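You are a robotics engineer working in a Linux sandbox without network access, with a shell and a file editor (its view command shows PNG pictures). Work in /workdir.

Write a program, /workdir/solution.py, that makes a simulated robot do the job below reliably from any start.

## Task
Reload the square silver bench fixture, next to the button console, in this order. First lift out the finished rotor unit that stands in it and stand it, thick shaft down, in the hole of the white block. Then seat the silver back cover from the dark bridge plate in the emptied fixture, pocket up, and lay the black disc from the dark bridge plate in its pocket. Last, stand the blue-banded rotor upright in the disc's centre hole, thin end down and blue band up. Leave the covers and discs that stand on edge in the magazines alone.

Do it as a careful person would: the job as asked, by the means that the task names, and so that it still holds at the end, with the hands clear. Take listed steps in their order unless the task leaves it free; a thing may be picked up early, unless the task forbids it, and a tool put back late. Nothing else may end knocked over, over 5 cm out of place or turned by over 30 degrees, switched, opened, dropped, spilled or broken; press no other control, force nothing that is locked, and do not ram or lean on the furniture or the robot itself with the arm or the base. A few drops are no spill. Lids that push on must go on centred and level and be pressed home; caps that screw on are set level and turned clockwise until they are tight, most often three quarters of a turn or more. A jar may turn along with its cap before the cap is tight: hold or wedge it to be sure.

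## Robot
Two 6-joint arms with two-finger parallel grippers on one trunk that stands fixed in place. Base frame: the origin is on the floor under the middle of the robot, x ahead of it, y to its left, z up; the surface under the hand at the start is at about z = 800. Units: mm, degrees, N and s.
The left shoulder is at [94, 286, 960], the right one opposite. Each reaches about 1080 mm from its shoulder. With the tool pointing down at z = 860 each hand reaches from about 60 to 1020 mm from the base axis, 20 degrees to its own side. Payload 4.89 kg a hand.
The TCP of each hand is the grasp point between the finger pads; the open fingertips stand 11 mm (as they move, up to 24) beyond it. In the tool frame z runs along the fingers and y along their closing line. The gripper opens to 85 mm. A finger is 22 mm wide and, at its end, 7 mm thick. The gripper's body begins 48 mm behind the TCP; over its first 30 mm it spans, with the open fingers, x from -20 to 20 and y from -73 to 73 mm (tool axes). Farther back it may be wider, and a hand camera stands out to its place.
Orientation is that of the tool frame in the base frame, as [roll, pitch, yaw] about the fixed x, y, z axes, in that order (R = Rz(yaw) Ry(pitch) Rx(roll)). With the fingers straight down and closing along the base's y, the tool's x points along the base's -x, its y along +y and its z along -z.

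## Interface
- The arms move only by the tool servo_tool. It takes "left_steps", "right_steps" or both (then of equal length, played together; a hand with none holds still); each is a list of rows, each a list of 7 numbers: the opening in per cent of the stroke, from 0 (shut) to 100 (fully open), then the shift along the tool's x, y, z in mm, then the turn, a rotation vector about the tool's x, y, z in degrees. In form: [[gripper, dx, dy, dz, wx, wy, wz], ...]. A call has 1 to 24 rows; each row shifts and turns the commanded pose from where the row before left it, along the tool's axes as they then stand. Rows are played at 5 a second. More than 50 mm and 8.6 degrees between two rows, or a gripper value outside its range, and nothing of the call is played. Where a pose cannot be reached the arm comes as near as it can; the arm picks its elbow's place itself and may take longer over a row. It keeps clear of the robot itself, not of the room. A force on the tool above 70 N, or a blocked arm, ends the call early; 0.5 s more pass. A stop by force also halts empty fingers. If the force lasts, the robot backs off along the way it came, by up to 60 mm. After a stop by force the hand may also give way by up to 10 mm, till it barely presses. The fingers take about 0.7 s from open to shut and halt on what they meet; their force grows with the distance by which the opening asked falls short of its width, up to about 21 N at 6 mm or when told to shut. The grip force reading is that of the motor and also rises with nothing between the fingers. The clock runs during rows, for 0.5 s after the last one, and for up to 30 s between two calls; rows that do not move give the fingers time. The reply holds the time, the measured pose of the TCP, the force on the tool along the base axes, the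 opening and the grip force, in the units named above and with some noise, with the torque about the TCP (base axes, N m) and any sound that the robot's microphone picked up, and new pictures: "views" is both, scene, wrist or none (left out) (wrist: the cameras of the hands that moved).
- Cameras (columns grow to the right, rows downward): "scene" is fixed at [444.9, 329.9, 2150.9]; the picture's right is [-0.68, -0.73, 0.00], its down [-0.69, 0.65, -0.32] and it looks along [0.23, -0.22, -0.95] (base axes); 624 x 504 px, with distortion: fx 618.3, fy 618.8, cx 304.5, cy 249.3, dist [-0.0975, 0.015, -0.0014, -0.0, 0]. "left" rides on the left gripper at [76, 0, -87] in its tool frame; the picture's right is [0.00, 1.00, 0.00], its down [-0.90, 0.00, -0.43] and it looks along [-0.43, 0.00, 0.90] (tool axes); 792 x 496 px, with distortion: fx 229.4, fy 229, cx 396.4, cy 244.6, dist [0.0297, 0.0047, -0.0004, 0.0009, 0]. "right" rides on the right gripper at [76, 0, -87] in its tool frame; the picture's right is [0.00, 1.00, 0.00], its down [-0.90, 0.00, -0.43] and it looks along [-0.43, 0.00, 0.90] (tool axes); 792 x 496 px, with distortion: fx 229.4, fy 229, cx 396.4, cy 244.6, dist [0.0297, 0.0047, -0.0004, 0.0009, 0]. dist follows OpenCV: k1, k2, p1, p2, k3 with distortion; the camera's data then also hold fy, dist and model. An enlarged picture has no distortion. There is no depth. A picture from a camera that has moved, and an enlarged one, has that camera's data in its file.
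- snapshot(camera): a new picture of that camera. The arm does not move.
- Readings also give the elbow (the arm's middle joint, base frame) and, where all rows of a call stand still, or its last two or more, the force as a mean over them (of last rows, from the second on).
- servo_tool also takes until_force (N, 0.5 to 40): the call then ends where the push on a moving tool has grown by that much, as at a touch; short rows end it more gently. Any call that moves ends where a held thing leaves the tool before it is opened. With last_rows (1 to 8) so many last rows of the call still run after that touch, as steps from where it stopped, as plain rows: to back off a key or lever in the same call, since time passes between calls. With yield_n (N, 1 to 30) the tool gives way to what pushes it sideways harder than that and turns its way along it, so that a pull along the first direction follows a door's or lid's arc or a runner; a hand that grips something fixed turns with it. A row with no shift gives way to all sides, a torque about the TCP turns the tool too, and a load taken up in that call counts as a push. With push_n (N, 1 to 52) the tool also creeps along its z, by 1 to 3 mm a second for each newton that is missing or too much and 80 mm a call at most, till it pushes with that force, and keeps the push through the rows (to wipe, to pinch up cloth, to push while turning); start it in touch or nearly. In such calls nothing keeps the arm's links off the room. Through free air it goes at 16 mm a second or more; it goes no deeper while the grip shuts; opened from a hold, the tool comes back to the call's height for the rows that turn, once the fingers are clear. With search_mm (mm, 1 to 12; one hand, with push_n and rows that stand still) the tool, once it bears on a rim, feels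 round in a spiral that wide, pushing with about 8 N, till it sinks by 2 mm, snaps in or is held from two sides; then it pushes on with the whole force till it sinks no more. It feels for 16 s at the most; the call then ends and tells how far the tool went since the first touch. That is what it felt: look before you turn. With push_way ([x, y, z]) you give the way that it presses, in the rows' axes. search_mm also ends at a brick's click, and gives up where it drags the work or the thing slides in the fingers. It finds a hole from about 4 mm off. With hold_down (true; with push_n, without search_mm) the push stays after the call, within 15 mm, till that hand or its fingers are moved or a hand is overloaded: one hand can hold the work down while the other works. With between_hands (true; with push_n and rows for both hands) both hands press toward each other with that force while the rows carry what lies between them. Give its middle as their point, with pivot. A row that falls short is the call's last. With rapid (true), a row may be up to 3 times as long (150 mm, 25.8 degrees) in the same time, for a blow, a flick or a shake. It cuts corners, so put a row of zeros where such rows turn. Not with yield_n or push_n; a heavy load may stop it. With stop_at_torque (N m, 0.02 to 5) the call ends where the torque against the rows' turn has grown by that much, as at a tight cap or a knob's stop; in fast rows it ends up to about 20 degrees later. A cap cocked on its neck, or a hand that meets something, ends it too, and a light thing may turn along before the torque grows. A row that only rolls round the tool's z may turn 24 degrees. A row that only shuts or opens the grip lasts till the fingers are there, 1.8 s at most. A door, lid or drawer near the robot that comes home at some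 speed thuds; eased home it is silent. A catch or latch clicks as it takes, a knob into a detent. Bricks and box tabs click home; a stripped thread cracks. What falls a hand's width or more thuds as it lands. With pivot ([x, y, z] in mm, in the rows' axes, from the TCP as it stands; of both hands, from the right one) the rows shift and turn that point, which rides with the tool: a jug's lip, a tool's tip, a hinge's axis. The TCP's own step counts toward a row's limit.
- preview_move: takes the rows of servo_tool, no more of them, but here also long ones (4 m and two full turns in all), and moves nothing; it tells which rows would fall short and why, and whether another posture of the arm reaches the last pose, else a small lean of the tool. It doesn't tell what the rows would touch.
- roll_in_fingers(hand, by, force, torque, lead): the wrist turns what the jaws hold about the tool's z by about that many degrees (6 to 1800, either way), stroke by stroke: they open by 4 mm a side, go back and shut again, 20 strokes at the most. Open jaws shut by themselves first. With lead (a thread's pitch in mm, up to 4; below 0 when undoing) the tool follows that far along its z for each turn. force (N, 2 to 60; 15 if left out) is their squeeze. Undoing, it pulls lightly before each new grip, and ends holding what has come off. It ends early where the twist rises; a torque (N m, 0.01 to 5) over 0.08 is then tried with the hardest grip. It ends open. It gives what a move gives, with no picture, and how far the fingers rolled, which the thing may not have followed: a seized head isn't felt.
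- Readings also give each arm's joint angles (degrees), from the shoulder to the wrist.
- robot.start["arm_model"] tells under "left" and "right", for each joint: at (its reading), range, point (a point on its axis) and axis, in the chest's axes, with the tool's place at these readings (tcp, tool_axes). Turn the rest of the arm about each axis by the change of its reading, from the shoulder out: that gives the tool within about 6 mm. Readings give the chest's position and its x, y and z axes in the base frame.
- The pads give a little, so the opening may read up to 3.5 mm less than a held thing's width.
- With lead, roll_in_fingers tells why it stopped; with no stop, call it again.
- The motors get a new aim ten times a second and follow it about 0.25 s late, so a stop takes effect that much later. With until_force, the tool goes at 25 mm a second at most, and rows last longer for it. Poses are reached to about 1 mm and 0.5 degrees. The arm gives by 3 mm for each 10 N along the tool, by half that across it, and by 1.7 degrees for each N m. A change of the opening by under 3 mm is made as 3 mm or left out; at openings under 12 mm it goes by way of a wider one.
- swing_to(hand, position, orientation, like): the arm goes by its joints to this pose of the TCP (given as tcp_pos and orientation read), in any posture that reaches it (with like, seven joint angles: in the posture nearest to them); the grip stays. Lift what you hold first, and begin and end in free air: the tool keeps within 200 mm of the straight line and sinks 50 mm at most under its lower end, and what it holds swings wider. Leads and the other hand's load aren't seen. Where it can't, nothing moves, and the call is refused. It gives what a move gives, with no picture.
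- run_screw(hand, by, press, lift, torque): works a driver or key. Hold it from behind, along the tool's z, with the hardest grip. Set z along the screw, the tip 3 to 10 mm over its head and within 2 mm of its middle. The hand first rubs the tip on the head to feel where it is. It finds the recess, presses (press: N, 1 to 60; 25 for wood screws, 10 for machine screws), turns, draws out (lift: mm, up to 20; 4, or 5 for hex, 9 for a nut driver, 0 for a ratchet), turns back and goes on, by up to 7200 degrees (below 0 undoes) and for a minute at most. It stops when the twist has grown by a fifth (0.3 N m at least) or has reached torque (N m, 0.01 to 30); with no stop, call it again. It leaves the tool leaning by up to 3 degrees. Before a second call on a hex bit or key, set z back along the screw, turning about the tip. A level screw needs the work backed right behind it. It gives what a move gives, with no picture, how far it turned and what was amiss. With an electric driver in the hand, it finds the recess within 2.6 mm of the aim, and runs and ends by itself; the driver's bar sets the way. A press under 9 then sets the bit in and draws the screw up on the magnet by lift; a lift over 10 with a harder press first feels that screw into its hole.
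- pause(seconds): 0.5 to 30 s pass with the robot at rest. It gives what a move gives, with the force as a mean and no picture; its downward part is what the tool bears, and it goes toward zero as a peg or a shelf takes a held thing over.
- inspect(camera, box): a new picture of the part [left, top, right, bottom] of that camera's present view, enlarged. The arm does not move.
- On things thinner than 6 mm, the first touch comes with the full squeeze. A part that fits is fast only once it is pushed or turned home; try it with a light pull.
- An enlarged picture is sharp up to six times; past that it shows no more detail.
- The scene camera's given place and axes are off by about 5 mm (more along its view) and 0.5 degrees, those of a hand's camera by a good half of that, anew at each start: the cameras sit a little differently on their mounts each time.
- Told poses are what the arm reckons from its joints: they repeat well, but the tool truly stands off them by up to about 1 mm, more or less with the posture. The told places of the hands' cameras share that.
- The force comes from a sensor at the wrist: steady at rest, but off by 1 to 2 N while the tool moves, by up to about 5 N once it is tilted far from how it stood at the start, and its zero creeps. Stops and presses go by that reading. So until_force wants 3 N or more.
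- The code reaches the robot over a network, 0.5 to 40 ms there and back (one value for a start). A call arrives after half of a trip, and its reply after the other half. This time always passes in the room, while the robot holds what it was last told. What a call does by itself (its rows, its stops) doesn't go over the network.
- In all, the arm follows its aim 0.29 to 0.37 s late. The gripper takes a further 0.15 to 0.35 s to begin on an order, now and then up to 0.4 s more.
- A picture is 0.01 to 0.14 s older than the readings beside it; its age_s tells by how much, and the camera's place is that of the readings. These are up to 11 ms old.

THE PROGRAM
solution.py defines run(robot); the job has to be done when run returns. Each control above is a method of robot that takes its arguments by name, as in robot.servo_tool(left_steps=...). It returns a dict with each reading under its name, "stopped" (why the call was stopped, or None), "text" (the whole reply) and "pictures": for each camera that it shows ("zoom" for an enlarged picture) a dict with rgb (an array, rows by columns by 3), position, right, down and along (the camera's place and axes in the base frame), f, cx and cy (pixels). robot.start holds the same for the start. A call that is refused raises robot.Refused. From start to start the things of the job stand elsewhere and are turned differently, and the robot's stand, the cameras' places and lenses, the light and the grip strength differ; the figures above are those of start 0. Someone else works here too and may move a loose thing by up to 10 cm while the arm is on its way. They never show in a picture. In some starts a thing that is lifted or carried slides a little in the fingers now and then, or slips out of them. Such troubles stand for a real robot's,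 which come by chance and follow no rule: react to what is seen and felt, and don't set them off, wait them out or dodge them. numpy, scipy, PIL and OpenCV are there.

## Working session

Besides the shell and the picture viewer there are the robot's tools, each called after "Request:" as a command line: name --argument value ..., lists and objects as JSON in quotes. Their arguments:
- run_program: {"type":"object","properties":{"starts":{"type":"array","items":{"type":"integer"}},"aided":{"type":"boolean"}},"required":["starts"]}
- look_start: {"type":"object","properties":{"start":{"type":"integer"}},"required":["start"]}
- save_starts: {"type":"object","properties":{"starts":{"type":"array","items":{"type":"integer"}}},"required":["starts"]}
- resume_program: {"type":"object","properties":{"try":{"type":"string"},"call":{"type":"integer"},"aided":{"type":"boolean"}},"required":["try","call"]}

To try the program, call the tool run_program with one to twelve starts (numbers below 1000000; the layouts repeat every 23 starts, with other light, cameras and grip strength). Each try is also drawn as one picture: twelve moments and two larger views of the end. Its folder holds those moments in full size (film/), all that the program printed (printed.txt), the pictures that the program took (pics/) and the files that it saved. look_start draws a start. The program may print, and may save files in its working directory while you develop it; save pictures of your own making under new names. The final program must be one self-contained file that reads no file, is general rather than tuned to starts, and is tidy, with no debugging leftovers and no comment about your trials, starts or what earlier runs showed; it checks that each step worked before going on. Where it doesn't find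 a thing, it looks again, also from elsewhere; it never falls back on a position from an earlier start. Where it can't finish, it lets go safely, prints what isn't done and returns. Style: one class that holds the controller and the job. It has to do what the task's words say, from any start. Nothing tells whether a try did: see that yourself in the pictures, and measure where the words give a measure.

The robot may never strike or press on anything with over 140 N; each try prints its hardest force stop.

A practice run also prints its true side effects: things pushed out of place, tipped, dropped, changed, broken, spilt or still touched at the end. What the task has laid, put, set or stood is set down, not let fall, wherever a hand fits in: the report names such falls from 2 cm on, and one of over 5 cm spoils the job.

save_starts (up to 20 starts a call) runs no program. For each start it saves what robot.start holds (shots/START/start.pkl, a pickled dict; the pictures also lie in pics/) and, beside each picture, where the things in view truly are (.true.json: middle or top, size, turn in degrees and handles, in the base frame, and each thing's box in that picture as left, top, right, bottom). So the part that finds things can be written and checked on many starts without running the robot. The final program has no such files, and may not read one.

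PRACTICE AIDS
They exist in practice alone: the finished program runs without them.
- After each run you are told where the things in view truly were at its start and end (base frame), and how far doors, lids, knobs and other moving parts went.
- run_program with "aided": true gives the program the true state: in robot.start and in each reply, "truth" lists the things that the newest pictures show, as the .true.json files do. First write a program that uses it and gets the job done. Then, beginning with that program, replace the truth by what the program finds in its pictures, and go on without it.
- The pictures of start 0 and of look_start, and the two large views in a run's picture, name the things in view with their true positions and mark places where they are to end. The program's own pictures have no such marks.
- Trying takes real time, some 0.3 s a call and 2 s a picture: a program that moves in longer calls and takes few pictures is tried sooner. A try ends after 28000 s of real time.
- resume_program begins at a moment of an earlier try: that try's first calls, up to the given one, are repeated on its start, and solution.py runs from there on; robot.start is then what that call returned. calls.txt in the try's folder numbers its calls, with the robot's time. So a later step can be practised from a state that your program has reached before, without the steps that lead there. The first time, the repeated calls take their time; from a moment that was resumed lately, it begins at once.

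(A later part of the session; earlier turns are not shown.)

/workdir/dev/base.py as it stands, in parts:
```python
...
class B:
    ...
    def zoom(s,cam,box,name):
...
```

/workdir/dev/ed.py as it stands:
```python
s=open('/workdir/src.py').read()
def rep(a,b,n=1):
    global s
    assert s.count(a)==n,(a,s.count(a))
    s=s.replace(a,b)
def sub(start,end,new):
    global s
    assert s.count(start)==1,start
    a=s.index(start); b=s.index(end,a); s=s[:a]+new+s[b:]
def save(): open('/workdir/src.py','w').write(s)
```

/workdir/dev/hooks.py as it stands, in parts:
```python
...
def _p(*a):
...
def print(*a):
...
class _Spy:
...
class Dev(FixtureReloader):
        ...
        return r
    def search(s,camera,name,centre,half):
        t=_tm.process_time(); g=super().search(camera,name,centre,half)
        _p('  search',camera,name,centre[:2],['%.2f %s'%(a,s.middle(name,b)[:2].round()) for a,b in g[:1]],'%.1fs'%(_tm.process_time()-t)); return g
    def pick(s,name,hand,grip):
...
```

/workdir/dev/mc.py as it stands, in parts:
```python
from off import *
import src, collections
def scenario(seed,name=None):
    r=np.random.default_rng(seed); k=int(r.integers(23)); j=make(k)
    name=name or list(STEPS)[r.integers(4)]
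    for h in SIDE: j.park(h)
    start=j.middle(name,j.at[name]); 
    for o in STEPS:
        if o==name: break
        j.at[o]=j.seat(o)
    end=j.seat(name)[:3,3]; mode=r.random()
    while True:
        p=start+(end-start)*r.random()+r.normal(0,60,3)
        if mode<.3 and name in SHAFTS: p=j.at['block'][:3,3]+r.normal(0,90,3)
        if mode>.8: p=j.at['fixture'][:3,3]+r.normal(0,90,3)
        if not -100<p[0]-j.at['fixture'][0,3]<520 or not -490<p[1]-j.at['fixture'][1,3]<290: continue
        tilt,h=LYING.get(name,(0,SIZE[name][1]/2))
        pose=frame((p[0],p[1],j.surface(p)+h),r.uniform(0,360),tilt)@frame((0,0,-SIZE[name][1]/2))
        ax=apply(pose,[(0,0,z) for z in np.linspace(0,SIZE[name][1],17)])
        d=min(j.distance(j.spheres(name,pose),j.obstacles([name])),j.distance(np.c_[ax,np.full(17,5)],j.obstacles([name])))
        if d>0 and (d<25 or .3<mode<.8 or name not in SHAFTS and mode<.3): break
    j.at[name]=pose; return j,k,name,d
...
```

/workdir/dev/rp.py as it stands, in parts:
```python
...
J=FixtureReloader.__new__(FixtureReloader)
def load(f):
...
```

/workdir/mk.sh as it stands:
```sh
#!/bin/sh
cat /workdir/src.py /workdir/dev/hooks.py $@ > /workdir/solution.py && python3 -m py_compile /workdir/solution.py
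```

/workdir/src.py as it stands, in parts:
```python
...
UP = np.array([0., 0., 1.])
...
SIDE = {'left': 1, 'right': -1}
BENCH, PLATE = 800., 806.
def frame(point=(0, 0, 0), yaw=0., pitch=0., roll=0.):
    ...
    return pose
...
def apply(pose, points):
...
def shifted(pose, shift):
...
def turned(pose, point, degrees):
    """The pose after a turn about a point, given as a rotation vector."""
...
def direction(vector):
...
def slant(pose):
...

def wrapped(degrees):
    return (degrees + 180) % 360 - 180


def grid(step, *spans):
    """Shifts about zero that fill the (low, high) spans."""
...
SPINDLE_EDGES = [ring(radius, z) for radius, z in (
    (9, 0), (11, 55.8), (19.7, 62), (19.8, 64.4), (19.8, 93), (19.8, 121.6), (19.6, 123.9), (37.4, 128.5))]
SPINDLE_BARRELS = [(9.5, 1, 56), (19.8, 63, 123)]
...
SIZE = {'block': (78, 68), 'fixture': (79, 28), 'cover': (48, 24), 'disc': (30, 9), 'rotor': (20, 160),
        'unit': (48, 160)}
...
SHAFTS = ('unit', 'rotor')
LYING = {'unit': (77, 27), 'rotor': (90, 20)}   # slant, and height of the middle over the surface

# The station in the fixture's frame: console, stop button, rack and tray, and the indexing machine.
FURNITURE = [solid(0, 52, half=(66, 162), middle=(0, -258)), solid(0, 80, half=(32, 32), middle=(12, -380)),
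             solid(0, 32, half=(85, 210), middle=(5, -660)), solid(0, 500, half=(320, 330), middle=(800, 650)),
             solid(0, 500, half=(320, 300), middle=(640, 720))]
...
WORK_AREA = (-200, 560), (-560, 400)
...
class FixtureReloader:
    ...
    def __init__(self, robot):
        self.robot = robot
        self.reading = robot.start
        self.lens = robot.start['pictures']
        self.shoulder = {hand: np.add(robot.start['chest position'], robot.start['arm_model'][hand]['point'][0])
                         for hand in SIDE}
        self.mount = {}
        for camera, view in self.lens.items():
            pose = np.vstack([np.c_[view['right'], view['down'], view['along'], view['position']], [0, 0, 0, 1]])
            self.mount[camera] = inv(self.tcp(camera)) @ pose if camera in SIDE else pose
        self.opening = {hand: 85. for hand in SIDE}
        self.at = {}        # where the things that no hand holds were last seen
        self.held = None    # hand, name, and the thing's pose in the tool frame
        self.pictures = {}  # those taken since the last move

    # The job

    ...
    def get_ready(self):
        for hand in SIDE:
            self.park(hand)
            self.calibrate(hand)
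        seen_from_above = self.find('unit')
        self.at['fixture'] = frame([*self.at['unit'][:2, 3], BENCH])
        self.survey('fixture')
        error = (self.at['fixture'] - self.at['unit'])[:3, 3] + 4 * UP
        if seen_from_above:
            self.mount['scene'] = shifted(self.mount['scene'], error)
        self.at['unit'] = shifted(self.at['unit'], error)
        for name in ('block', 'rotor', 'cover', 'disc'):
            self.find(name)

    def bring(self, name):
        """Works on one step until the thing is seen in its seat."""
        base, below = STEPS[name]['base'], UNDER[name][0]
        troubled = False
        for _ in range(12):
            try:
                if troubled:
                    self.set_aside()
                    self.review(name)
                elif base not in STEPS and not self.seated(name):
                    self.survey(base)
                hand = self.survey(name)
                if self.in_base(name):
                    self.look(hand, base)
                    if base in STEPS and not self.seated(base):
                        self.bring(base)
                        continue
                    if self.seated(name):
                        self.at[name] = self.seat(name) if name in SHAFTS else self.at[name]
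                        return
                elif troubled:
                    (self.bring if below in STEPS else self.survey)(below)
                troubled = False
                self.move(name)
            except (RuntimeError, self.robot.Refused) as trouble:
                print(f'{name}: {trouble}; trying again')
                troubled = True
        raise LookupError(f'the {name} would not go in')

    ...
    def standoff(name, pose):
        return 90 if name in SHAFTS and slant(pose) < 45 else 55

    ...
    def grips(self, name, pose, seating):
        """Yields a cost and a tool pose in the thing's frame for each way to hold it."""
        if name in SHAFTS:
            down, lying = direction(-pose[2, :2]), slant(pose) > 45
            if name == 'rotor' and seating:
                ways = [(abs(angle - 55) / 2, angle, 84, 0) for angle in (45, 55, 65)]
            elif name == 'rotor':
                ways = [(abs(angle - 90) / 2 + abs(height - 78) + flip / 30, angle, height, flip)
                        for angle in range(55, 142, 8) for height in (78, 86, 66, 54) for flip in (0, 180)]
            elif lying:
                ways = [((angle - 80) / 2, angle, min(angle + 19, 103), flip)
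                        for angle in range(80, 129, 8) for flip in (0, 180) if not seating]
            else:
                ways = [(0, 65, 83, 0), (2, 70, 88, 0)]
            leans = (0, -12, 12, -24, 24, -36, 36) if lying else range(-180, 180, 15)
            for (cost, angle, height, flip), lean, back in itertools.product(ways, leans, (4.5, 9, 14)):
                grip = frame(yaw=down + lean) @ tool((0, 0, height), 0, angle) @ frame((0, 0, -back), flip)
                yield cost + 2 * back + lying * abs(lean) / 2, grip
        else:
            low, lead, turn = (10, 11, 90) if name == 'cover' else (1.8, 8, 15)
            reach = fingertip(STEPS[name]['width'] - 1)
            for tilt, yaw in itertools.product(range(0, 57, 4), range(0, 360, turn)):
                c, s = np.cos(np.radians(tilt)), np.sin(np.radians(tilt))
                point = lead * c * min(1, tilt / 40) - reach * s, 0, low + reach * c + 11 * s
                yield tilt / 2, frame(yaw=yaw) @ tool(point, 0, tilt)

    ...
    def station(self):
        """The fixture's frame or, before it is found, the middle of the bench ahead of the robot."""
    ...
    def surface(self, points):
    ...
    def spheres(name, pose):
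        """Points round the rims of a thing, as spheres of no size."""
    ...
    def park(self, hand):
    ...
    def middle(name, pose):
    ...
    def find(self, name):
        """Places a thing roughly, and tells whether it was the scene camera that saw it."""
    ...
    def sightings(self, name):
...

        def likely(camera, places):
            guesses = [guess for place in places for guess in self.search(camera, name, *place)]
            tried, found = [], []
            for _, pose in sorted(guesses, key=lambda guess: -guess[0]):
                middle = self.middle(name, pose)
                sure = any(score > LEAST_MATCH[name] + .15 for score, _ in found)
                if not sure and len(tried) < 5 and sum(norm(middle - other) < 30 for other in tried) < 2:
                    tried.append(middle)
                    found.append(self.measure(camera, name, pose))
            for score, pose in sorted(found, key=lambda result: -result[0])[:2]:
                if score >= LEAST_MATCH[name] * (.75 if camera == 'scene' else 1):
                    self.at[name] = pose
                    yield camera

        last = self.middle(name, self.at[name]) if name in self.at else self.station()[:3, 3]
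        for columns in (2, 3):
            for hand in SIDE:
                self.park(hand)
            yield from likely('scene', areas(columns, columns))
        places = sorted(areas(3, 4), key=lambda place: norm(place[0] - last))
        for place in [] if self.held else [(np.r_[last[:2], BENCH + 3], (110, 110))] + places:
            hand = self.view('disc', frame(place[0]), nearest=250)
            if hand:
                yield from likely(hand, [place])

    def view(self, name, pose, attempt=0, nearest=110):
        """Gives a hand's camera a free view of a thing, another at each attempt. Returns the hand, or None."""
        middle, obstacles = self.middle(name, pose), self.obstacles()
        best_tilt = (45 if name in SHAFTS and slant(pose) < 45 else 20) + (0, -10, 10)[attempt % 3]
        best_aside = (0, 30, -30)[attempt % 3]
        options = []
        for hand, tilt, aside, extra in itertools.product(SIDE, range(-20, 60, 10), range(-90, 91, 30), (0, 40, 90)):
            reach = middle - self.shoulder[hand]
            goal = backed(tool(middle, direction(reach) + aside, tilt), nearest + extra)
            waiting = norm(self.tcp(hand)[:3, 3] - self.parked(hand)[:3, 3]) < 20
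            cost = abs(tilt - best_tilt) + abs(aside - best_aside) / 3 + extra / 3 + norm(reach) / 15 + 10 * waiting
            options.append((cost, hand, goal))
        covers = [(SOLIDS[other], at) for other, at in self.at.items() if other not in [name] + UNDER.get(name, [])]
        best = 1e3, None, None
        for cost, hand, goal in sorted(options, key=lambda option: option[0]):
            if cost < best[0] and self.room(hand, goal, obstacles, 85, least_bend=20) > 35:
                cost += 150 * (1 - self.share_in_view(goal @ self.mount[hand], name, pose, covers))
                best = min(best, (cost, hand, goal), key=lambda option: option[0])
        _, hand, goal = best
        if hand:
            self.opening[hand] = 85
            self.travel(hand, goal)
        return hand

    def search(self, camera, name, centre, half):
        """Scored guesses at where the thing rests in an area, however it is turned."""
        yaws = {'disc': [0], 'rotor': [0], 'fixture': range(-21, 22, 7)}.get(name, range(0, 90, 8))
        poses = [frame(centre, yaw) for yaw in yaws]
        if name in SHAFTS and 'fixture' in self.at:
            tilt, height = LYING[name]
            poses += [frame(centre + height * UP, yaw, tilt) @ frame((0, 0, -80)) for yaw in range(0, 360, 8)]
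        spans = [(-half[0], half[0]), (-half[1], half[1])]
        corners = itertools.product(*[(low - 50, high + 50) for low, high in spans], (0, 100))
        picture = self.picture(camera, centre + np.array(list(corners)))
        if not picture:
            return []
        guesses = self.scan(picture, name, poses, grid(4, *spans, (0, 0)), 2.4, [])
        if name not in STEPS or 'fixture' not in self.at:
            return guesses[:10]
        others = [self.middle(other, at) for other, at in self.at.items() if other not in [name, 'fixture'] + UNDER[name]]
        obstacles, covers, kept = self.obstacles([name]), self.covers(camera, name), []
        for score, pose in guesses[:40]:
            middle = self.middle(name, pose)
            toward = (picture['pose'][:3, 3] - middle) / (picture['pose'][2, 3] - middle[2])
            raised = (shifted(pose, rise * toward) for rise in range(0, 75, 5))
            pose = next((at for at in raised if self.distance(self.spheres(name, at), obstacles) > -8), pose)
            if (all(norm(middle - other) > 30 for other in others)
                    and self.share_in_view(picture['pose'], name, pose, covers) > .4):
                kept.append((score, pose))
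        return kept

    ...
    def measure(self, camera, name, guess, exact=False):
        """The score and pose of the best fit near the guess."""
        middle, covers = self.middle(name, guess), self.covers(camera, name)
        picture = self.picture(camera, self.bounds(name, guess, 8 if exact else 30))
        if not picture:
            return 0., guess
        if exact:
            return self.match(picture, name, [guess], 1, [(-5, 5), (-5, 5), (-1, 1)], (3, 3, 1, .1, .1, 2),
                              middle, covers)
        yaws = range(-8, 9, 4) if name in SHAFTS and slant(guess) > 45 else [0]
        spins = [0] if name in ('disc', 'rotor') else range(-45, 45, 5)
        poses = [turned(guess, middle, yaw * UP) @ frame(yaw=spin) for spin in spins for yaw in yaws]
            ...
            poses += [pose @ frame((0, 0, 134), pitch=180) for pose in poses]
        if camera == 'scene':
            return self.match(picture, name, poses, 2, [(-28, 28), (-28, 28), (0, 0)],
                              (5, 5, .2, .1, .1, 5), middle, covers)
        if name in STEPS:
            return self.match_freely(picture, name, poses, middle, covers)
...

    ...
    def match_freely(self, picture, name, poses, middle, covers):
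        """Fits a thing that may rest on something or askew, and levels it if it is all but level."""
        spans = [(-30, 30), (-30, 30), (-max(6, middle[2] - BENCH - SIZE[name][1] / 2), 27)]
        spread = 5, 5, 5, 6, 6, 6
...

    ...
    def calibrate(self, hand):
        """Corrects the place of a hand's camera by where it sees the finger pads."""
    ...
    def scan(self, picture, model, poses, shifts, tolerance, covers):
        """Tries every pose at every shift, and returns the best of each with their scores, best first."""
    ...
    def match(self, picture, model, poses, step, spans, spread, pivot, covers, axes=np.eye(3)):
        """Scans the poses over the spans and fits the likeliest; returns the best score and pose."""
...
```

```bash
cd /workdir; cat dev/rp.py dev/mont.py; python3 dev/mont.py 3,530,400 runs/021_start26/m019.jpg runs/021_start26/m024.jpg runs/021_start26/m035.jpg runs/019_start2/m010.jpg runs/019_start2/m025.jpg runs/019_start2/m047.jpg
```

```text
import sys,pickle,glob,time; sys.path[:0]=['/workdir','/workdir/dev']
from src import *
np.set_printoptions(precision=1,suppress=True,linewidth=170)
J=FixtureReloader.__new__(FixtureReloader)
def load(f):
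    d=pickle.load(open(f,'rb')); rgb=cv2.imdecode(d['png'],1)
    d['picture']=dict(J.edges(rgb),rgb=rgb,trees={},**d['pic']); return d
def draw(picture,items,f,txt=''):
    im=(255*(picture['rgb'][...,::-1]/255.)**.75).astype(np.uint8)
    for (model,pose,covers),c in zip(items,[(0,255,0),(0,0,255),(255,255,0)]):
        for q in J.outline(picture,model,pose,covers)[1]:
            if np.abs(q).max()<5000: cv2.circle(im,tuple(np.round(q*8).astype(int)),10,c,-1,cv2.LINE_AA,3)
    cv2.putText(im,txt,(5,25),0,.8,(0,255,255),2); cv2.imwrite(f,im)
import sys,cv2,numpy as np
def mont(out,files,cols=2,W=792,H=500):
    ims=[]
    for f in files:
        im=cv2.imread(f) if isinstance(f,str) else f
        s=min(W/im.shape[1],H/im.shape[0]); im=cv2.resize(im,None,fx=s,fy=s,interpolation=cv2.INTER_AREA if s<1 else cv2.INTER_CUBIC)
        if im.ndim==2: im=cv2.cvtColor(im,cv2.COLOR_GRAY2BGR)
        c=np.zeros((H,W,3),np.uint8); c[:im.shape[0],:im.shape[1]]=im[:H,:W]; ims.append(c)
    while len(ims)%cols: ims.append(ims[0]*0)
    cv2.imwrite(out,np.vstack([np.hstack(ims[i:i+cols]) for i in range(0,len(ims),cols)]))
if __name__=='__main__':
    cols,W,H=map(int,sys.argv[1].split(','))
    mont('/workdir/pics/m.png',sys.argv[2:],cols,W,H)
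```

View /workdir/pics/m.png

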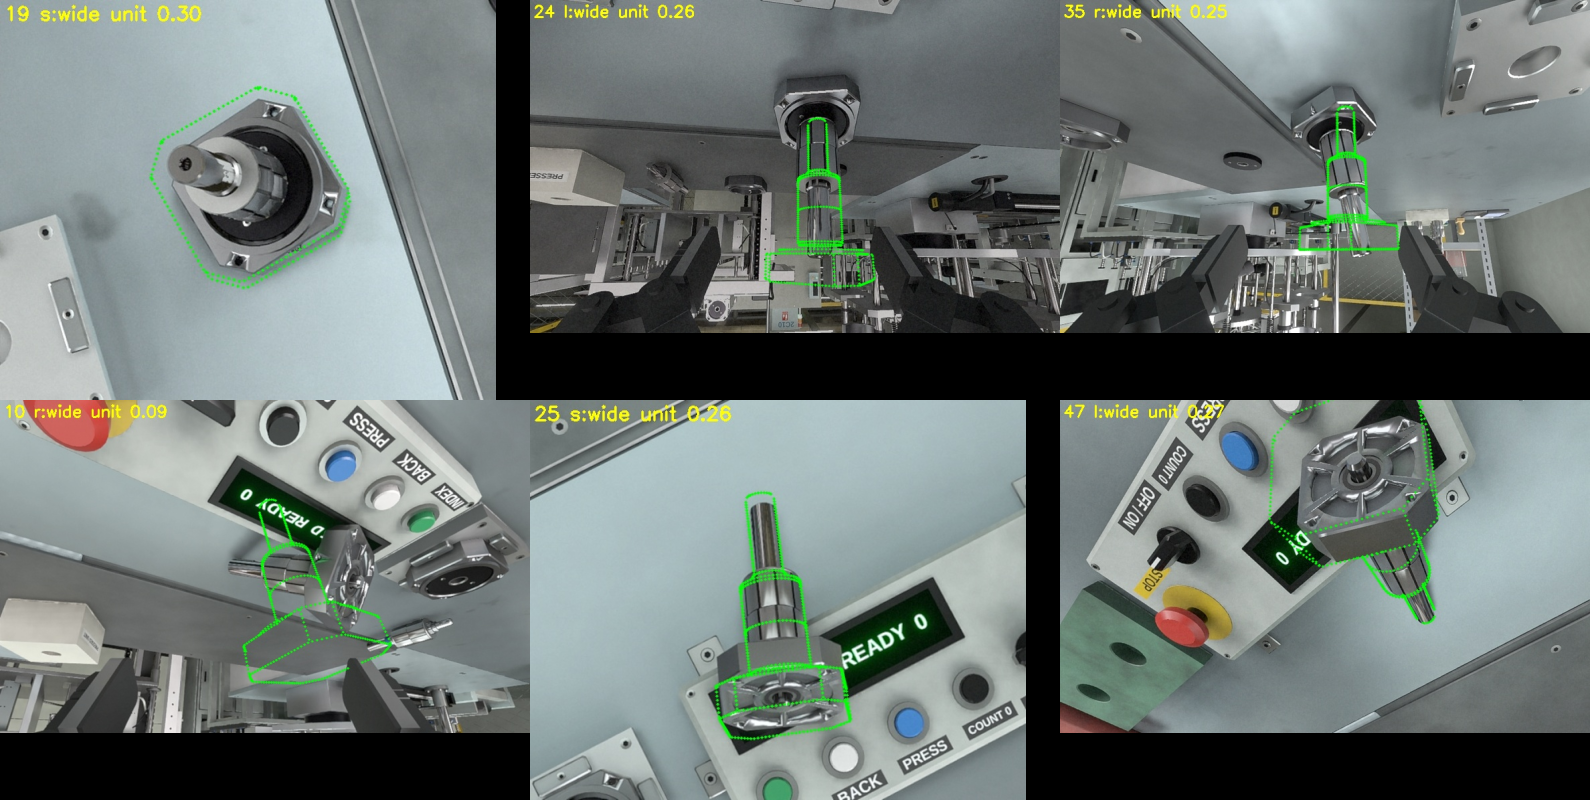

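```bash
cd /workdir; ls runs/021_start26/pics | head -30; ls runs/021_start26/pics | wc -l; cat runs/021_start26/pics/$(ls runs/021_start26/pics | grep json | sed -n 6p); cd dev; OMP_NUM_THREADS=1 python3 off.py $(seq 0 22) | cut -c1-190
```

```text
000_left.json
000_left.png
000_right.json
000_right.png
000_scene.json
000_scene.png
004_zoom.json
004_zoom.png
009_zoom.json
009_zoom.png
010_zoom.json
010_zoom.png
011_zoom.json
011_zoom.png
012_zoom.json
012_zoom.png
013_zoom.json
013_zoom.png
014_zoom.json
014_zoom.png
019_zoom.json
019_zoom.png
024_zoom.json
024_zoom.png
025_zoom.json
025_zoom.png
026_zoom.json
026_zoom.png
027_zoom.json
027_zoom.png
268
{"position": [719.0, -44.3, 1820.7], "right": [0.955, -0.2967, 0.0], "down": [-0.2947, -0.9482, -0.1185], "along": [0.0352, 0.1132, -0.993], "f": 686.7, "cx": 365.6, "cy": 23.5, "age_s": 0.055}0  | unit l -15,65,0 > -51,65 | cover l 1,20,0 > 0,20 | disc l -4,0,0 > -15,0 | rotor r 5,21,-13 > 0,21 | rotor l 0,-35,0 > 0,55 3s
1  | unit r 30,65,0 > 27,65 | cover l -38,40,0 > 0,40 | disc l 34,24,0 > 30,24 | rotor r 0,13,0 > 0,13 | rotor l 0,-35,0 > 0,55 2s
2  | unit r 30,65,0 > 22,65 | cover l -22,8,0 > 0,8 | disc l 1,0,0 > 0,0 | rotor l 0,29,0 > 0,29 | rotor l 0,-25,0 > 0,65 2s
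3  | unit r 30,65,0 > 45,65 | cover l 12,28,0 > 0,28 | disc l -15,0,0 > -15,0 | rotor r 0,21,0 > 0,21 | rotor l 0,-25,0 > 0,65 2s
4  | unit r 15,65,0 > 12,65 | cover l -40,28,0 > 0,28 | disc l -23,0,0 > -30,0 | rotor l 0,21,0 > 0,21 | rotor l 0,-25,0 > 15,65 2s
5  | unit r 30,65,0 > 28,65 | cover l 33,44,0 > 0,44 | disc l -7,4,0 > -15,4 | rotor l 0,37,0 > 0,37 | rotor l 0,-25,0 > 0,65 2s
6  | unit r 30,65,0 > 20,65 | cover l -3,20,0 > 0,20 | disc l -6,20,0 > -15,20 | rotor r 0,13,0 > 0,13 | rotor l 0,-35,0 > 0,55 2s
7  | unit r 30,65,0 > 30,65 | cover l 3,32,0 > 0,32 | disc l -12,0,0 > -15,0 | rotor r 0,13,0 > 0,13 | rotor l 0,-35,0 > 0,55 3s
8  | unit r 30,65,0 > 20,65 | cover l 37,44,0 > 0,44 | disc l -25,4,0 > -30,4 | rotor r 0,21,0 > 0,21 | rotor l 0,-25,0 > 0,65 2s
9  | unit r 30,65,0 > 51,65 | cover l -18,40,0 > 0,40 | disc l -12,0,0 > -15,0 | rotor r 0,37,0 > 0,37 | rotor l 0,-25,0 > 0,65 2s
10  | unit r 30,65,0 > 23,65 | cover l 20,0,0 > 0,0 | disc l -3,0,0 > 0,0 | rotor r 0,21,0 > 0,21 | rotor l 0,-25,0 > 0,65 2s
11  | unit r 30,65,0 > 19,65 | cover l -49,28,0 > 0,28 | disc l -17,0,0 > -15,0 | rotor r 0,29,0 > 0,29 | rotor l 0,-25,0 > 0,65 2s
12  | unit r 30,65,0 > 20,65 | cover l 9,40,0 > 0,40 | disc l 3,20,0 > 0,20 | rotor r 0,29,0 > 0,29 | rotor l 0,-25,0 > 0,65 2s
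13  | unit r 30,65,0 > 20,65 | cover l 8,40,0 > 0,40 | disc l 26,36,0 > 15,36 | rotor r 0,13,0 > 0,13 | rotor l 0,-35,0 > 0,55 2s
14  | unit r 30,65,0 > 36,65 | cover l 24,40,0 > 0,40 | disc l -8,0,0 > -15,0 | rotor r 0,21,0 > 0,21 | rotor l 0,-25,0 > 0,65 2s
15  | unit l -15,65,0 > -59,65 | cover l 32,0,0 > 0,0 | disc l -20,4,0 > -30,4 | rotor r 0,13,0 > 0,13 | rotor l 0,-35,0 > 0,55 2s
16  | unit r 30,65,0 > 31,65 | cover l 4,36,0 > 0,36 | disc l -21,0,0 > -30,0 | rotor r 0,21,0 > 0,21 | rotor l 0,-25,0 > 0,65 2s
17  | unit r 30,65,0 > 28,65 | cover l -6,8,0 > 0,8 | disc l -8,0,0 > -15,0 | rotor r 0,29,0 > 0,29 | rotor l 0,-25,0 > 0,65 2s
18  | unit r 30,65,0 > 20,65 | cover l 45,44,0 > 0,44 | disc l -12,0,0 > -15,0 | rotor r 0,21,0 > 0,21 | rotor l 0,-35,0 > 0,55 2s
19  | unit r 30,65,0 > 20,65 | cover l -30,36,0 > 0,36 | disc l -10,8,0 > -15,8 | rotor r 0,21,0 > 0,21 | rotor l 0,-25,0 > 0,65 2s
20  | unit r 30,65,0 > 33,65 | cover l -43,8,0 > 0,8 | disc l -3,0,0 > 0,0 | rotor r 0,21,0 > 0,21 | rotor l 0,-35,0 > 0,55 2s
21  | unit r 15,65,0 > 21,65 | cover l -79,32,0 > -90,32 | disc l 2,4,0 > 0,4 | rotor l 0,21,0 > 0,21 | rotor l 0,-25,0 > 15,65 2s
22  | unit l 15,65,0 > -56,65 | cover l -35,40,0 > 0,40 | disc l -4,0,0 > -15,0 | rotor l 0,21,0 > 0,21 | rotor l 0,-25,0 > 15,65 2s
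```

```bash
cd /workdir; ls runs/021_start26/film runs/021_start29/film; cat > dev/t3.py <<'E'
import cv2,numpy as np,glob,json,collections,sys
for run in ['021_start24','021_start26','021_start29','011_start0','012_start1','019_start2']:
    G=collections.defaultdict(list)
    for f in sorted(glob.glob(f'/workdir/runs/{run}/pics/*zoom.json')):
        j=json.load(open(f))
        if j['position'][2]>1500: G[j['f'],j['cx'],j['cy']].append(f[:-4]+'png')
    for k,v in [kv for kv in G.items() if len(kv[1])>1][:3]:
        a,b=[np.log(cv2.GaussianBlur(cv2.imread(f).astype(np.float32),(0,0),1)+30) for f in (v[0],v[-1])]
        d=abs(a-b).max(2); print(run,k,len(v),a.shape,'mean shift %.3f'%np.median(a-b),np.percentile(d,[50,90,99,99.9]).round(3))
E
python3 dev/t3.py
```

```text
runs/021_start26/film:
00_0s.png
01_29s.png
02_51s.png
03_76s.png
04_102s.png
05_129s.png
06_170s.png
07_219s.png
08_292s.png
09_368s.png
10_457s.png
11_564s.png

runs/021_start29/film:
00_0s.png
01_26s.png
02_52s.png
03_77s.png
04_100s.png
05_126s.png
06_159s.png
07_201s.png
08_250s.png
09_311s.png
10_387s.png
11_453s.png
021_start24 (823.8, 60.4, 446.9) 4 (503, 624, 3) mean shift -0.001 [0.013 0.032 0.47  0.886]
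021_start24 (734.6, 125.7, 86.3) 4 (503, 624, 3) mean shift -0.001 [0.012 0.032 0.475 0.827]
021_start24 (849.3, 358.1, 496.6) 4 (503, 624, 3) mean shift -0.002 [0.014 0.033 0.067 0.2  ]
021_start26 (669.9, 418.6, 31.9) 2 (503, 624, 3) mean shift -0.001 [0.009 0.022 0.213 0.74 ]
021_start26 (680.7, 512.5, 355.8) 2 (503, 624, 3) mean shift -0.001 [0.01  0.026 0.522 1.458]
021_start26 (619.4, 152.4, 103.9) 2 (503, 624, 3) mean shift -0.000 [0.009 0.024 0.214 1.369]
021_start29 (652.3, 438.3, 39.9) 2 (503, 624, 3) mean shift 0.000 [0.008 0.027 0.563 0.821]
021_start29 (1948.9, 475.9, -565.8) 3 (503, 624, 3) mean shift -0.000 [0.004 0.008 0.013 0.018]
021_start29 (2212.4, 454.3, -295.4) 3 (503, 624, 3) mean shift -0.000 [0.004 0.007 0.011 0.016]
011_start0 (909.4, 131.1, 231.9) 4 (503, 624, 3) mean shift 0.000 [0.013 0.028 0.057 0.218]
011_start0 (995.5, 340.6, 68.1) 4 (503, 624, 3) mean shift -0.000 [0.012 0.026 0.067 0.4  ]
011_start0 (1012.6, 272.8, 417.4) 4 (503, 624, 3) mean shift -0.000 [0.013 0.031 0.062 0.092]
012_start1 (610.3, 577.5, 101.9) 3 (503, 624, 3) mean shift -0.000 [0.005 0.019 0.299 0.693]
012_start1 (787.1, 435.7, 373.9) 3 (503, 624, 3) mean shift -0.001 [0.006 0.022 0.432 0.772]
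012_start1 (642.1, 372.1, -5.1) 3 (503, 624, 3) mean shift 0.000 [0.005 0.014 0.139 0.62 ]
```

```bash
cd /workdir; cp src.py dev/src_v7.py; cd dev; python3 - <<'E'
from ed import *
rep('''def wrapped(degrees):''','''def lies(pose):
    return 45 < slant(pose) < 135


def wrapped(degrees):''')
rep('''LYING = {'unit': (77, 27), 'rotor': (90, 20)}   # slant, and height of the middle over the surface
''','''LYING = {'unit': (77, 27), 'rotor': (90, 20)}   # slant, and height of the middle over the surface
RESTING_SLANTS = {'unit': [0, 77, 168], 'rotor': [90]}
LEANING_SLANTS = {'unit': [30, 45, 60, 92, 107, 122], 'rotor': [50, 70, 110, 130], 'cover': [15, 30, 45],
                  'disc': [20, 40, 60, 80]}
''')
rep('''        self.pictures = {}  # those taken since the last move
''','''        self.pictures = {}  # those taken since the last move
        self.backdrop = None
''')
rep('''            self.find(name)

    def bring''','''            self.find(name)
        self.backdrop = self.overview()

    def bring''')
rep("for _ in range(12):\n            try:","for _ in range(20):\n            try:")
rep("return 90 if name in SHAFTS and slant(pose) < 45 else 55","return 90 if name in SHAFTS and not lies(pose) else 55")
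rep("down, lying = direction(-pose[2, :2]), slant(pose) > 45","down, lying = direction(-pose[2, :2]), lies(pose)")
rep("            elif lying:\n","            elif slant(pose) > 45:\n")
rep("best_tilt = (45 if name in SHAFTS and slant(pose) < 45 else 20)","best_tilt = (45 if name in SHAFTS and not lies(pose) else 20)")
sub("        def likely(camera, places):","            tried, found = [], []",'''        def likely(camera, places, leaning=False):
            guesses = [guess for place in places for guess in self.search(camera, name, *place, leaning)]
''')
rep('''        for columns in (2, 3):
            for hand in SIDE:''','''        if self.backdrop is not None:
            yield from likely('scene', list(self.changes()), True)
        for columns in (2, 3):
            for hand in SIDE:''')
rep('''    def view(self, name, pose''','''    def overview(self):
        for hand in SIDE:
            self.park(hand)
        rgb = self.robot.snapshot(camera='scene')['pictures']['scene']['rgb']
        return np.log(cv2.GaussianBlur(rgb.astype(np.float32), (0, 0), 1) + 30)

    def changes(self):
        """Yields the middle and half sizes of each area that no longer looks as it did before the work began."""
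        lens, eye = self.lens['scene'], self.mount['scene']
        changed = np.uint8(abs(self.overview() - self.backdrop).max(2) > .17)
        count, labels = cv2.connectedComponents(cv2.dilate(changed, np.ones((5, 5))))
        for label in range(1, count):
            rows, columns = np.nonzero(changed * (labels == label))
            rays = np.c_[columns - lens['cx'], rows - lens['cy'], np.full(len(rows), lens['f'])] @ eye[:3, :3].T
            spots = eye[:3, 3] + rays * (BENCH + 30 - eye[2, 3]) / rays[:, 2:]
            x, y, _ = apply(inv(self.station()), spots).T
            spots = spots[(np.clip(x, *WORK_AREA[0]) == x) & (np.clip(y, *WORK_AREA[1]) == y), :2]
            if len(spots) > 60 and np.ptp(spots, axis=0).max() > 30:
                yield np.r_[(spots.min(0) + spots.max(0)) / 2, BENCH + 3], np.ptp(spots, axis=0) / 2 + 15

    def view(self, name, pose''')
sub("    def search(self, camera","        spans = [(-half[0]",'''    def stances(self, name, centre, leaning):
        """Poses in which the thing may rest on the surface with its middle over this point."""
        if 'fixture' not in self.at:
            return [frame(centre, yaw) for yaw in range(0, 90, 8)]
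        poses = []
        for tilt in RESTING_SLANTS.get(name, [0]) + LEANING_SLANTS.get(name, []) * leaning:
            count = max(1, round(np.sin(np.radians(tilt)) * (45 if name in SHAFTS else 20)))
            spins = [0] if name in ('disc', 'rotor') else range(0, 90, 18 if tilt else 8)
            for yaw, spin in itertools.product(np.arange(count) * 360 / count, spins):
                pose = frame(centre, yaw, tilt) @ frame((0, 0, -SIZE[name][1] / 2), spin)
                poses.append(shifted(pose, (centre[2] - self.spheres(name, pose)[:, 2].min()) * UP))
        return poses

    def search(self, camera, name, centre, half, leaning):
        """Scored guesses at where the thing rests in an area, however it is turned."""
''')
rep("guesses = self.scan(picture, name, poses, grid(4, *spans, (0, 0)), 2.4, [])","guesses = self.scan(picture, name, self.stances(name, centre, leaning), grid(4, *spans, (0, 0)), 2.4, [])")
rep('''        if camera == 'scene':
            return self.match(picture, name, poses, 2, [(-28, 28), (-28, 28), (0, 0)],
                              (5, 5, .2, .1, .1, 5), middle, covers)''','''        if camera == 'scene':
            tip = 6 if slant(guess) > 10 else .1
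            return self.match(picture, name, poses, 2, [(-28, 28), (-28, 28), (0, 0)], (5, 5, .2, tip, tip, 5),
                              middle, covers)''')
rep("(9, 0), (11, 55.8), (19.7, 62), (19.8, 64.4), (19.8, 93), (19.8, 121.6), (19.6, 123.9), (37.4, 128.5))]","(9, 0), (11, 55.8), (19.7, 62), (19.8, 64.4), (19.8, 93), (19.8, 121.6), (19.6, 123.9), (37.4, 128.5))]")
save()
h=open('hooks.py').read()
h=h.replace("def search(s,camera,name,centre,half):","def search(s,camera,name,centre,half,leaning):").replace("super().search(camera,name,centre,half)","super().search(camera,name,centre,half,leaning)").replace("camera,name,centre[:2],[","camera,name,centre[:2],np.round(half),[")
open('hooks.py','w').write(h)
E
cat > t4.py <<'E'
from rp import *
for f in ['019_start2/m025','021_start26/m019','021_start24/m038','021_start26/m020','021_start26/m021','019_start2/m013','021_start24/m042']:
    d=load(f'/workdir/runs/{f}.pkl'); t=d['truth']['pressed rotor unit']; P=d['picture']; J.at={'fixture':frame((550,125,800))}
    c=np.r_[d['args'][5][:2],803]; t0=time.time()
    poses=J.stances('unit',c,True)
    g=J.scan(P,'unit',poses,grid(4,(-50,50),(-50,50),(0,0)),2.4,[]); print(f,len(poses),t['centre'],t['tilt'],'%.1fs'%(time.time()-t0))
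    J.picture=lambda *a:P; J.held=None; J.covers=lambda *a:[]
    for sc,p in g[:4]:
        s2,p2=J.measure('scene','unit',p)
        print('   %.2f'%sc,J.middle('unit',p),'%.0f'%slant(p),'-> %.2f'%s2,J.middle('unit',p2)-t['centre'],'%.0f'%slant(p2))
E
OMP_NUM_THREADS=1 python3 t4.py
```

```text
019_start2/m025 1372 [634.0, -5.0, 846.0] 62 3.6s
   0.52 [638.4   5.4 851.1] 60 -> 0.48 [6.6 9.5 5.1] 62
   0.45 [642.4   5.4 851.1] 60 -> 0.48 [6.6 9.5 5.1] 62
   0.44 [638.4   5.4 851. ] 60 -> 0.48 [6.6 9.5 4.9] 62
   0.42 [638.4   5.4 866.2] 45 -> 0.32 [ 6.  10.1 20.2] 48
021_start26/m019 1372 [704.0, 158.0, 879.0] 168 3.5s
   0.44 [703.7 161.1 882.9] 168 -> 0.53 [1.2 1.9 4. ] 168
   0.42 [703.7 161.1 883.1] 168 -> 0.53 [1.2 1.9 4.2] 168
   0.42 [715.7 133.1 883. ] 0 -> 0.30 [ 11.2 -19.4   4. ] 0
   0.42 [703.7 161.1 883. ] 168 -> 0.51 [1.4 2.1 4.3] 168
021_start24/m038 1372 [698.0, 63.0, 879.0] 168 3.8s
   0.52 [701.8  64.5 882.9] 168 -> 0.70 [ 2.6 -0.5  3.9] 167
   0.47 [701.8  64.5 883.1] 168 -> 0.70 [ 2.7 -0.5  4.1] 167
   0.45 [701.8  64.5 883. ] 168 -> 0.70 [ 2.7 -0.5  4.1] 167
   0.44 [701.8  64.5 883. ] 168 -> 0.44 [ 6.2 -6.2  4.1] 168
021_start26/m020 1372 [704.0, 158.0, 879.0] 168 3.8s
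   0.35 [592.7 -18.9 883. ] 0 -> 0.29 [-125.1 -177.4    4. ] 0
   0.33 [592.7 -14.9 883. ] 0 -> 0.27 [-125.1 -180.7    4. ] 0
   0.33 [580.7  -6.9 866.1] 45 -> 0.19 [-124.8 -165.4  -12.9] 45
   0.33 [592.7 -10.9 876.9] 30 -> 0.22 [-135.4 -168.8   -2.1] 29
021_start26/m021 1372 [704.0, 158.0, 879.0] 168 3.9s
   0.35 [579.7  97.1 883. ] 0 -> 0.26 [-124.1  -62.8    4. ] 0
   0.34 [579.7  97.1 883. ] 0 -> 0.26 [-124.5  -60.8    4. ] 0
   0.32 [579.7  89.1 883. ] 0 -> 0.28 [-124.   -66.8    4. ] 0
   0.31 [579.7  89.1 883. ] 0 -> 0.26 [-124.5  -60.8    4. ] 0
019_start2/m013 1372 [634.0, -5.0, 846.0] 62 3.9s
   0.43 [568. 155. 883.] 0 -> 0.35 [-66.4 158.8  37. ] 0
   0.43 [568. 155. 883.] 0 -> 0.38 [-66.5 162.2  37. ] 0
   0.41 [544. 155. 883.] 0 -> 0.38 [-66.5 162.2  37. ] 0
   0.41 [544. 155. 883.] 0 -> 0.35 [-66.4 158.8  37. ] 0
021_start24/m042 1372 [698.0, 63.0, 879.0] 168 3.8s
   0.37 [1005.8  106.5  883. ] 0 -> 0.31 [308.8  44.1   4. ] 0
   0.37 [1005.8  106.5  883. ] 0 -> 0.31 [308.7  44.    4. ] 0
   0.37 [1041.8  102.5  877. ] 30 -> 0.26 [344.7  33.8  -2.3] 33
   0.36 [1017.8  106.5  883.1] 168 -> 0.30 [317.7  41.3   4.1] 168
```

```bash
cd /workdir/dev; python3 - <<'E'
from ed import *
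rep("spins = [0] if name in ('disc', 'rotor') else range(0, 90, 18 if tilt else 8)","spins = [0] if name in ('disc', 'rotor', 'fixture') else range(0, 90, 18 if tilt else 8)")
rep("spans = [(-30, 30), (-30, 30), (-max(6, middle[2] - BENCH - SIZE[name][1] / 2), 27)]","spans = [(-30, 30), (-30, 30), (-max(6, self.spheres(name, poses[0])[:, 2].min() - BENCH), 27)]")
save()
m=open('mc.py').read()
m=m.replace("        pose=frame((p[0],p[1],j.surface(p)+h)","        if os.environ.get('INV'): tilt,h=168,79\n        pose=frame((p[0],p[1],j.surface(p)+h)").replace("import src, collections","import src, collections, os")
open('mc.py','w').write(m)
E
export OMP_NUM_THREADS=1; (INV=1 N=0 python3 mc.py 0 14 unit > /tmp/a.txt &  INV=1 N=0 python3 mc.py 20 34 unit > /tmp/b.txt; wait); cut -c1-220 /tmp/a.txt /tmp/b.txt | sed 's/F \[.*rel/rel/'
```

```text
0 19 unit True rel [ 468. -257.] az -127 d 10  | unit r 7,53,-17 > -90,-43 | unit l -90,-3,0 > -90,-80 | unit r -3,65,0 > 5,65 [] 9s
1 10 unit True rel [116.  91.] az -99 d 15  | unit l -94,-72,-10 > -135,19 | unit r 45,-3,0 > -60,-80 | unit r 96,65,0 > 53,65 [] 9s
2 19 unit True rel [ 345. -304.] az -115 d 22  | unit r -115,-56,0 > 90,35 | unit l -90,-3,0 > -90,-80 | unit r -8,65,0 > -10,65 [] 8s
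3 18 unit True rel [ 385. -415.] az -127 d 10  | unit r 20,51,-13 > -90,-43 | unit l -90,-3,0 > -90,-80 | unit r -10,65,0 > -10,65 [] 8s
4 16 unit True rel [ 228. -161.] az 133 d 28  | unit l -47,56,0 > -45,-35 | unit l -45,-3,0 > 75,-80 | unit r 15,65,0 > 16,65 [] 9s
5 15 unit True rel [143. -71.] az -169 d 18  | unit r 145,-53,17 > 90,43 | unit l -90,-3,0 > -90,-80 | unit l -10,65,0 > -59,65 [] 7s
6 10 unit True rel [141. -74.] az -115 d 22  | unit r -82,-68,-28 > 45,27 | unit l -135,-3,0 > 75,-80 | unit r 15,65,0 > 23,65 [] 8s
7 21 unit True rel [  5. 121.] az 168 d 22  | unit r 177,-64,-7 > 90,27 | unit l -90,-3,0 > -90,-80 | unit l -40,65,0 > -39,65 [] 8s
8 16 unit True rel [-86.  80.] az 172 d 5  | unit r 162,-73,20 > 90,19 | unit l -90,-3,0 > -90,-80 | unit r -8,65,0 > 16,65 [] 9s
9 9 unit True rel [ 376. -463.] az -75 d 16  | unit r 85,57,-11 > -45,-35 | unit l -45,-3,0 > 75,-80 | unit r 15,65,0 > 51,65 [] 8s
10 17 unit True rel [ 468. -295.] az -126 d 12  | unit r 8,53,-17 > -90,-43 | unit l -90,-3,0 > 75,-80 | unit r 15,65,0 > 13,65 [] 10s
11 3 unit True rel [ 192. -225.] az 25 d 67  | unit l -109,53,17 > -45,-43 | unit l -45,-3,0 > -90,-80 | unit r -8,65,0 > -45,65 [] 7s
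12 14 unit True rel [92. -2.] az 21 d 1  | unit l 21,-48,0 > 45,43 | unit l -135,-3,0 > 75,-80 | unit r 2,65,0 > 36,65 [] 9s
13 20 unit True rel [ -7. 102.] az 157 d 6  | unit l 116,-69,35 > 135,27 | unit l -45,-3,0 > 75,-80 | unit r 5,65,0 > 3,65 [] 8s
[(('unit', True, False), 14)]
20 20 unit True rel [ 273. -103.] az 168 d 63  | unit l -32,57,-11 > 0,-35 | unit l 0,-3,0 > 75,-80 | unit r 15,65,0 > 18,65 [] 9s
21 6 unit True rel [ 442. -273.] az 152 d 11  | unit r -18,56,6 > -45,-35 | unit l -45,-3,0 > -90,-80 | unit r 5,65,0 > 5,65 [] 10s
22 17 unit True rel [ 396. -319.] az -4 d 23  | unit r 117,-59,-17 > 90,51 | unit l -90,-3,0 > 75,-80 | unit r 15,65,0 > 13,65 [] 10s
23 0 unit True rel [124. -18.] az 126 d 13  | unit l -64,56,-6 > -45,-35 | unit l -45,-3,0 > -90,-80 | unit l -18,65,0 > -51,65 [] 7s
24 8 unit True rel [ 265. -239.] az -45 d 22  | unit r -55,-73,20 > 45,19 | unit l -135,-3,0 > 75,-80 | unit r 15,65,0 > 20,65 [] 8s
25 11 unit True rel [ 365. -446.] az -28 d 9  | unit r -98,-58,23 > 45,43 | unit l -135,-3,0 > 75,-80 | unit r 15,65,0 > 19,65 [] 9s
26 19 unit True rel [ 332. -345.] az 30 d 15  | unit l -75,50,19 > -45,-51 | unit l -45,-3,0 > 75,-80 | unit r 6,65,0 > 5,65 [] 8s
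27 0 unit True rel [ 210. -286.] az 126 d 29  | unit l -54,48,0 > -45,-43 | unit l -45,-3,0 > -90,-80 | unit l -23,65,0 > -51,65 [] 7s
28 15 unit True rel [-91.  78.] az 87 d 8  | unit l 87,-72,0 > 90,19 | unit l -90,-3,0 > -90,-80 | unit l -10,65,0 > -59,65 [] 7s
29 21 unit True rel [ 195. -185.] az 142 d 71  | unit l -58,57,-11 > -45,-35 | unit l -45,-3,0 > -75,-80 | unit l -7,65,0 > -9,65 [] 8s
30 2 unit True rel [ 313. -293.] az -145 d 20  | unit l 13,49,-9 > 0,-43 | unit l 0,-3,0 > 75,-80 | unit r 15,65,0 > 22,65 [] 10s
31 12 unit True rel [ 495. -456.] az 143 d 23  | unit r 25,48,17 > -90,-51 | unit l -90,-3,0 > 75,-80 | unit r 7,65,0 > 20,65 [] 9s
32 20 unit True rel [ 224. -197.] az -12 d 39  | unit r -42,-58,16 > 45,35 | unit l -135,-3,0 > 75,-80 | unit r 15,65,0 > 18,65 [] 8s
33 20 unit True rel [ 408. -338.] az 75 d 3  | unit r 116,-60,-21 > 90,35 | unit l -90,-3,0 > -90,-80 | unit r -8,65,0 > 3,65 [] 8s
[(('unit', True, False), 14)]
```

```bash
cd /workdir; cat > dev/exp5.py <<'E'

class Exp(Dev):
    def get_ready(s):
        s.at['fixture']=frame((550,125,800)); s.at['unit']=frame((704,158,800))
        for h in SIDE: s.park(h); s.calibrate(h)
        s.mount['scene']=shifted(s.mount['scene'],(14.1,-7.3,.6))
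        s.at['rotor']=frame((950,-70,826),0,90)@frame((0,0,-80)); s.at['cover']=frame((1000,70,806),12); s.at['disc']=frame((900,230,806))
        s.at['block']=frame((920,-220,806)); s.at['unit']=frame((550,125,850))
        rgb=cv2.imread('/workdir/runs/021_start26/film/01_29s.png')[...,::-1]
        s.backdrop=np.log(cv2.GaussianBlur(rgb.astype(np.float32),(0,0),1)+30)
        cv2.imwrite('diff.png',np.uint8(np.clip(abs(s.overview()-s.backdrop).max(2)*700,0,255)))
    def bring(s,name):
        if name=='unit': super().bring(name)
        else: raise LookupError('end of test')
def run(robot):
    try: Exp(_Spy(robot)).run()
    except Exception:
        _p(_tb.format_exc()); raise
E
./mk.sh dev/exp5.py
```

```text
(no output)
```

Request:
resume_program --try "021_start26" --call 58 --aided true

```text
start 26: the program crashed; ended at 88 s after 13 calls; force stops 0; side effects: none; picture: runs/024_start26/film.png
truly, at the start (base frame, mm): pressed rotor unit middle [550.0, 125.0, 884.0], turned -90.0 degrees; back cover middle [1000.0, 70.0, 818.0], turned -78.0 degrees; bench fixture nest top [550.0, 125.0, 820.0], turned -90.0 degrees; inertia disc middle [900.0, 230.0, 810.0], turned -90.0 degrees; back cover pocket top [1000.0, 70.0, 819.0], turned -90.0 degrees; blue banded rotor middle [950.0, -70.0, 826.0], turned -90.0 degrees; inertia disc bore top [900.0, 230.0, 791.0], turned -102.0 degrees; back cover of the pressed unit middle [550.0, 125.0, 947.0], turned to 0.0 degrees (shut 0.0, open 360.0); red emergency stop middle [565.0, -255.0, 858.0], slid to 0.0 (shut 0.0, open 8.0); press power switch middle [526.0, -200.0, 844.0], turned to 90.0 degrees (shut 0.0, open 90.0); counter reset button middle [522.0, -150.0, 839.0],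 slid to -0.0 (shut 0.0, open 4.0); press button middle [522.0, -100.0, 839.0], slid to -0.0 (shut 0.0, open 4.0); back button middle [522.0, -50.0, 839.0], slid to -0.0 (shut 0.0, open 4.0); index button middle [522.0, 0.0, 839.0], slid to -0.0 (shut 0.0, open 4.0); white unit stand middle [920.0, -220.0, 840.0], turned -90.0 degrees; green rack middle [545.0, -440.0, 811.0], turned -90.0 degrees
truly, at the end (base frame, mm): pressed rotor unit middle [704.0, 158.0, 879.0], turned -83.0 degrees; unit stand well top [920.0, -220.0, 812.0], turned -90.0 degrees; back cover middle [1000.0, 70.0, 818.0], turned -78.0 degrees; bench fixture nest top [550.0, 125.0, 820.0], turned -90.0 degrees; inertia disc middle [900.0, 230.0, 810.0], turned -90.0 degrees; back cover pocket top [1000.0, 70.0, 819.0], turned -90.0 degrees; blue banded rotor middle [950.0, -70.0, 826.0], turned -90.0 degrees; inertia disc bore top [900.0, 230.0, 791.0], turned -102.0 degrees; green rack middle [545.0, -440.0, 811.0], turned -90.0 degrees; red emergency stop middle [565.0, -255.0, 858.0], slid to 0.0 (shut 0.0, open 8.0); red reject tray middle [560.0, -660.0, 815.0], turned -90.0 degrees; press power switch middle [526.0, -200.0, 844.0], turned to 90.0 degrees (shut 0.0, open 90.0); grey rag middle [340.0, -711.0, 801.0], its own corners [[238.0, -636.0, 801.0], [239.0, -640.0, 803.0], [440.0, -640.0, 802.0], [439.0, -639.0, 801.0]], 52% lying open; counter reset button middle [522.0, -150.0, 839.0], slid to -0.0 (shut 0.0, open 4.0)
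truly, parts that move: back cover of the pressed unit turns from 0 (shut) to 360 (open) degrees: 0 at the start, -4.4 to 0 on the way, -3.7 at the end; red emergency stop slides from 0 (shut) to 8 (open) mm: 0 at the start, 0 to 0 on the way, 0 at the end; press power switch turns from 0 (shut) to 90 (open) degrees: 90 at the start, 90 to 90 on the way, 90 at the end; counter reset button slides from 0 (shut) to 4 (open) mm: -0 at the start, -0 to -0 on the way, -0 at the end; press button slides from 0 (shut) to 4 (open) mm: -0 at the start, -0 to -0 on the way, -0 at the end; back button slides from 0 (shut) to 4 (open) mm: -0 at the start, -0 to -0 on the way, -0 at the end; index button slides from 0 (shut) to 4 (open) mm: -0 at the start, -0 to -0 on the way, -0 at the end
Traceback (most recent call last):
  File "solution.py", line 1339, in run
    try: Exp(_Spy(robot)).run()
         ~~~~~~~~~~~~~~~~~~~~^^
  File "solution.py", line 245, in run
    self.get_ready()
    ~~~~~~~~~~~~~~^^
  File "solution.py", line 1334, in get_ready
    cv2.imwrite('diff.png',np.uint8(np.clip(abs(s.overview()-s.backdrop).max(2)*700,0,255)))
                                                ~~~~~~~~~~~~^~~~~~~~~~~
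ValueError: operands could not be broadcast together with shapes (504,624,3) (400,640,3)
```

```bash
cd /workdir; cut -c1-150 runs/024_start26/log.txt | head -70
```

```text
  [001] t80  pads 0.80 at [ 433.4  471.3 1084.1]  (0.2s)
  [002] t87  pads 0.90 at [ 432.5 -475.5 1084.5]  (0.2s)
Traceback (most recent call last):
  File "solution.py", line 1339, in run
    try: Exp(_Spy(robot)).run()
         ~~~~~~~~~~~~~~~~~~~~^^
  File "solution.py", line 245, in run
    self.get_ready()
    ~~~~~~~~~~~~~~^^
  File "solution.py", line 1334, in get_ready
    cv2.imwrite('diff.png',np.uint8(np.clip(abs(s.overview()-s.backdrop).max(2)*700,0,255)))
                                                ~~~~~~~~~~~~^~~~~~~~~~~
ValueError: operands could not be broadcast together with shapes (504,624,3) (400,640,3) 
```

```bash
cd /workdir; sed -i 's#film/01_29s.png#pics/000_scene.png#' dev/exp5.py; ./mk.sh dev/exp5.py
```

```text
(no output)
```

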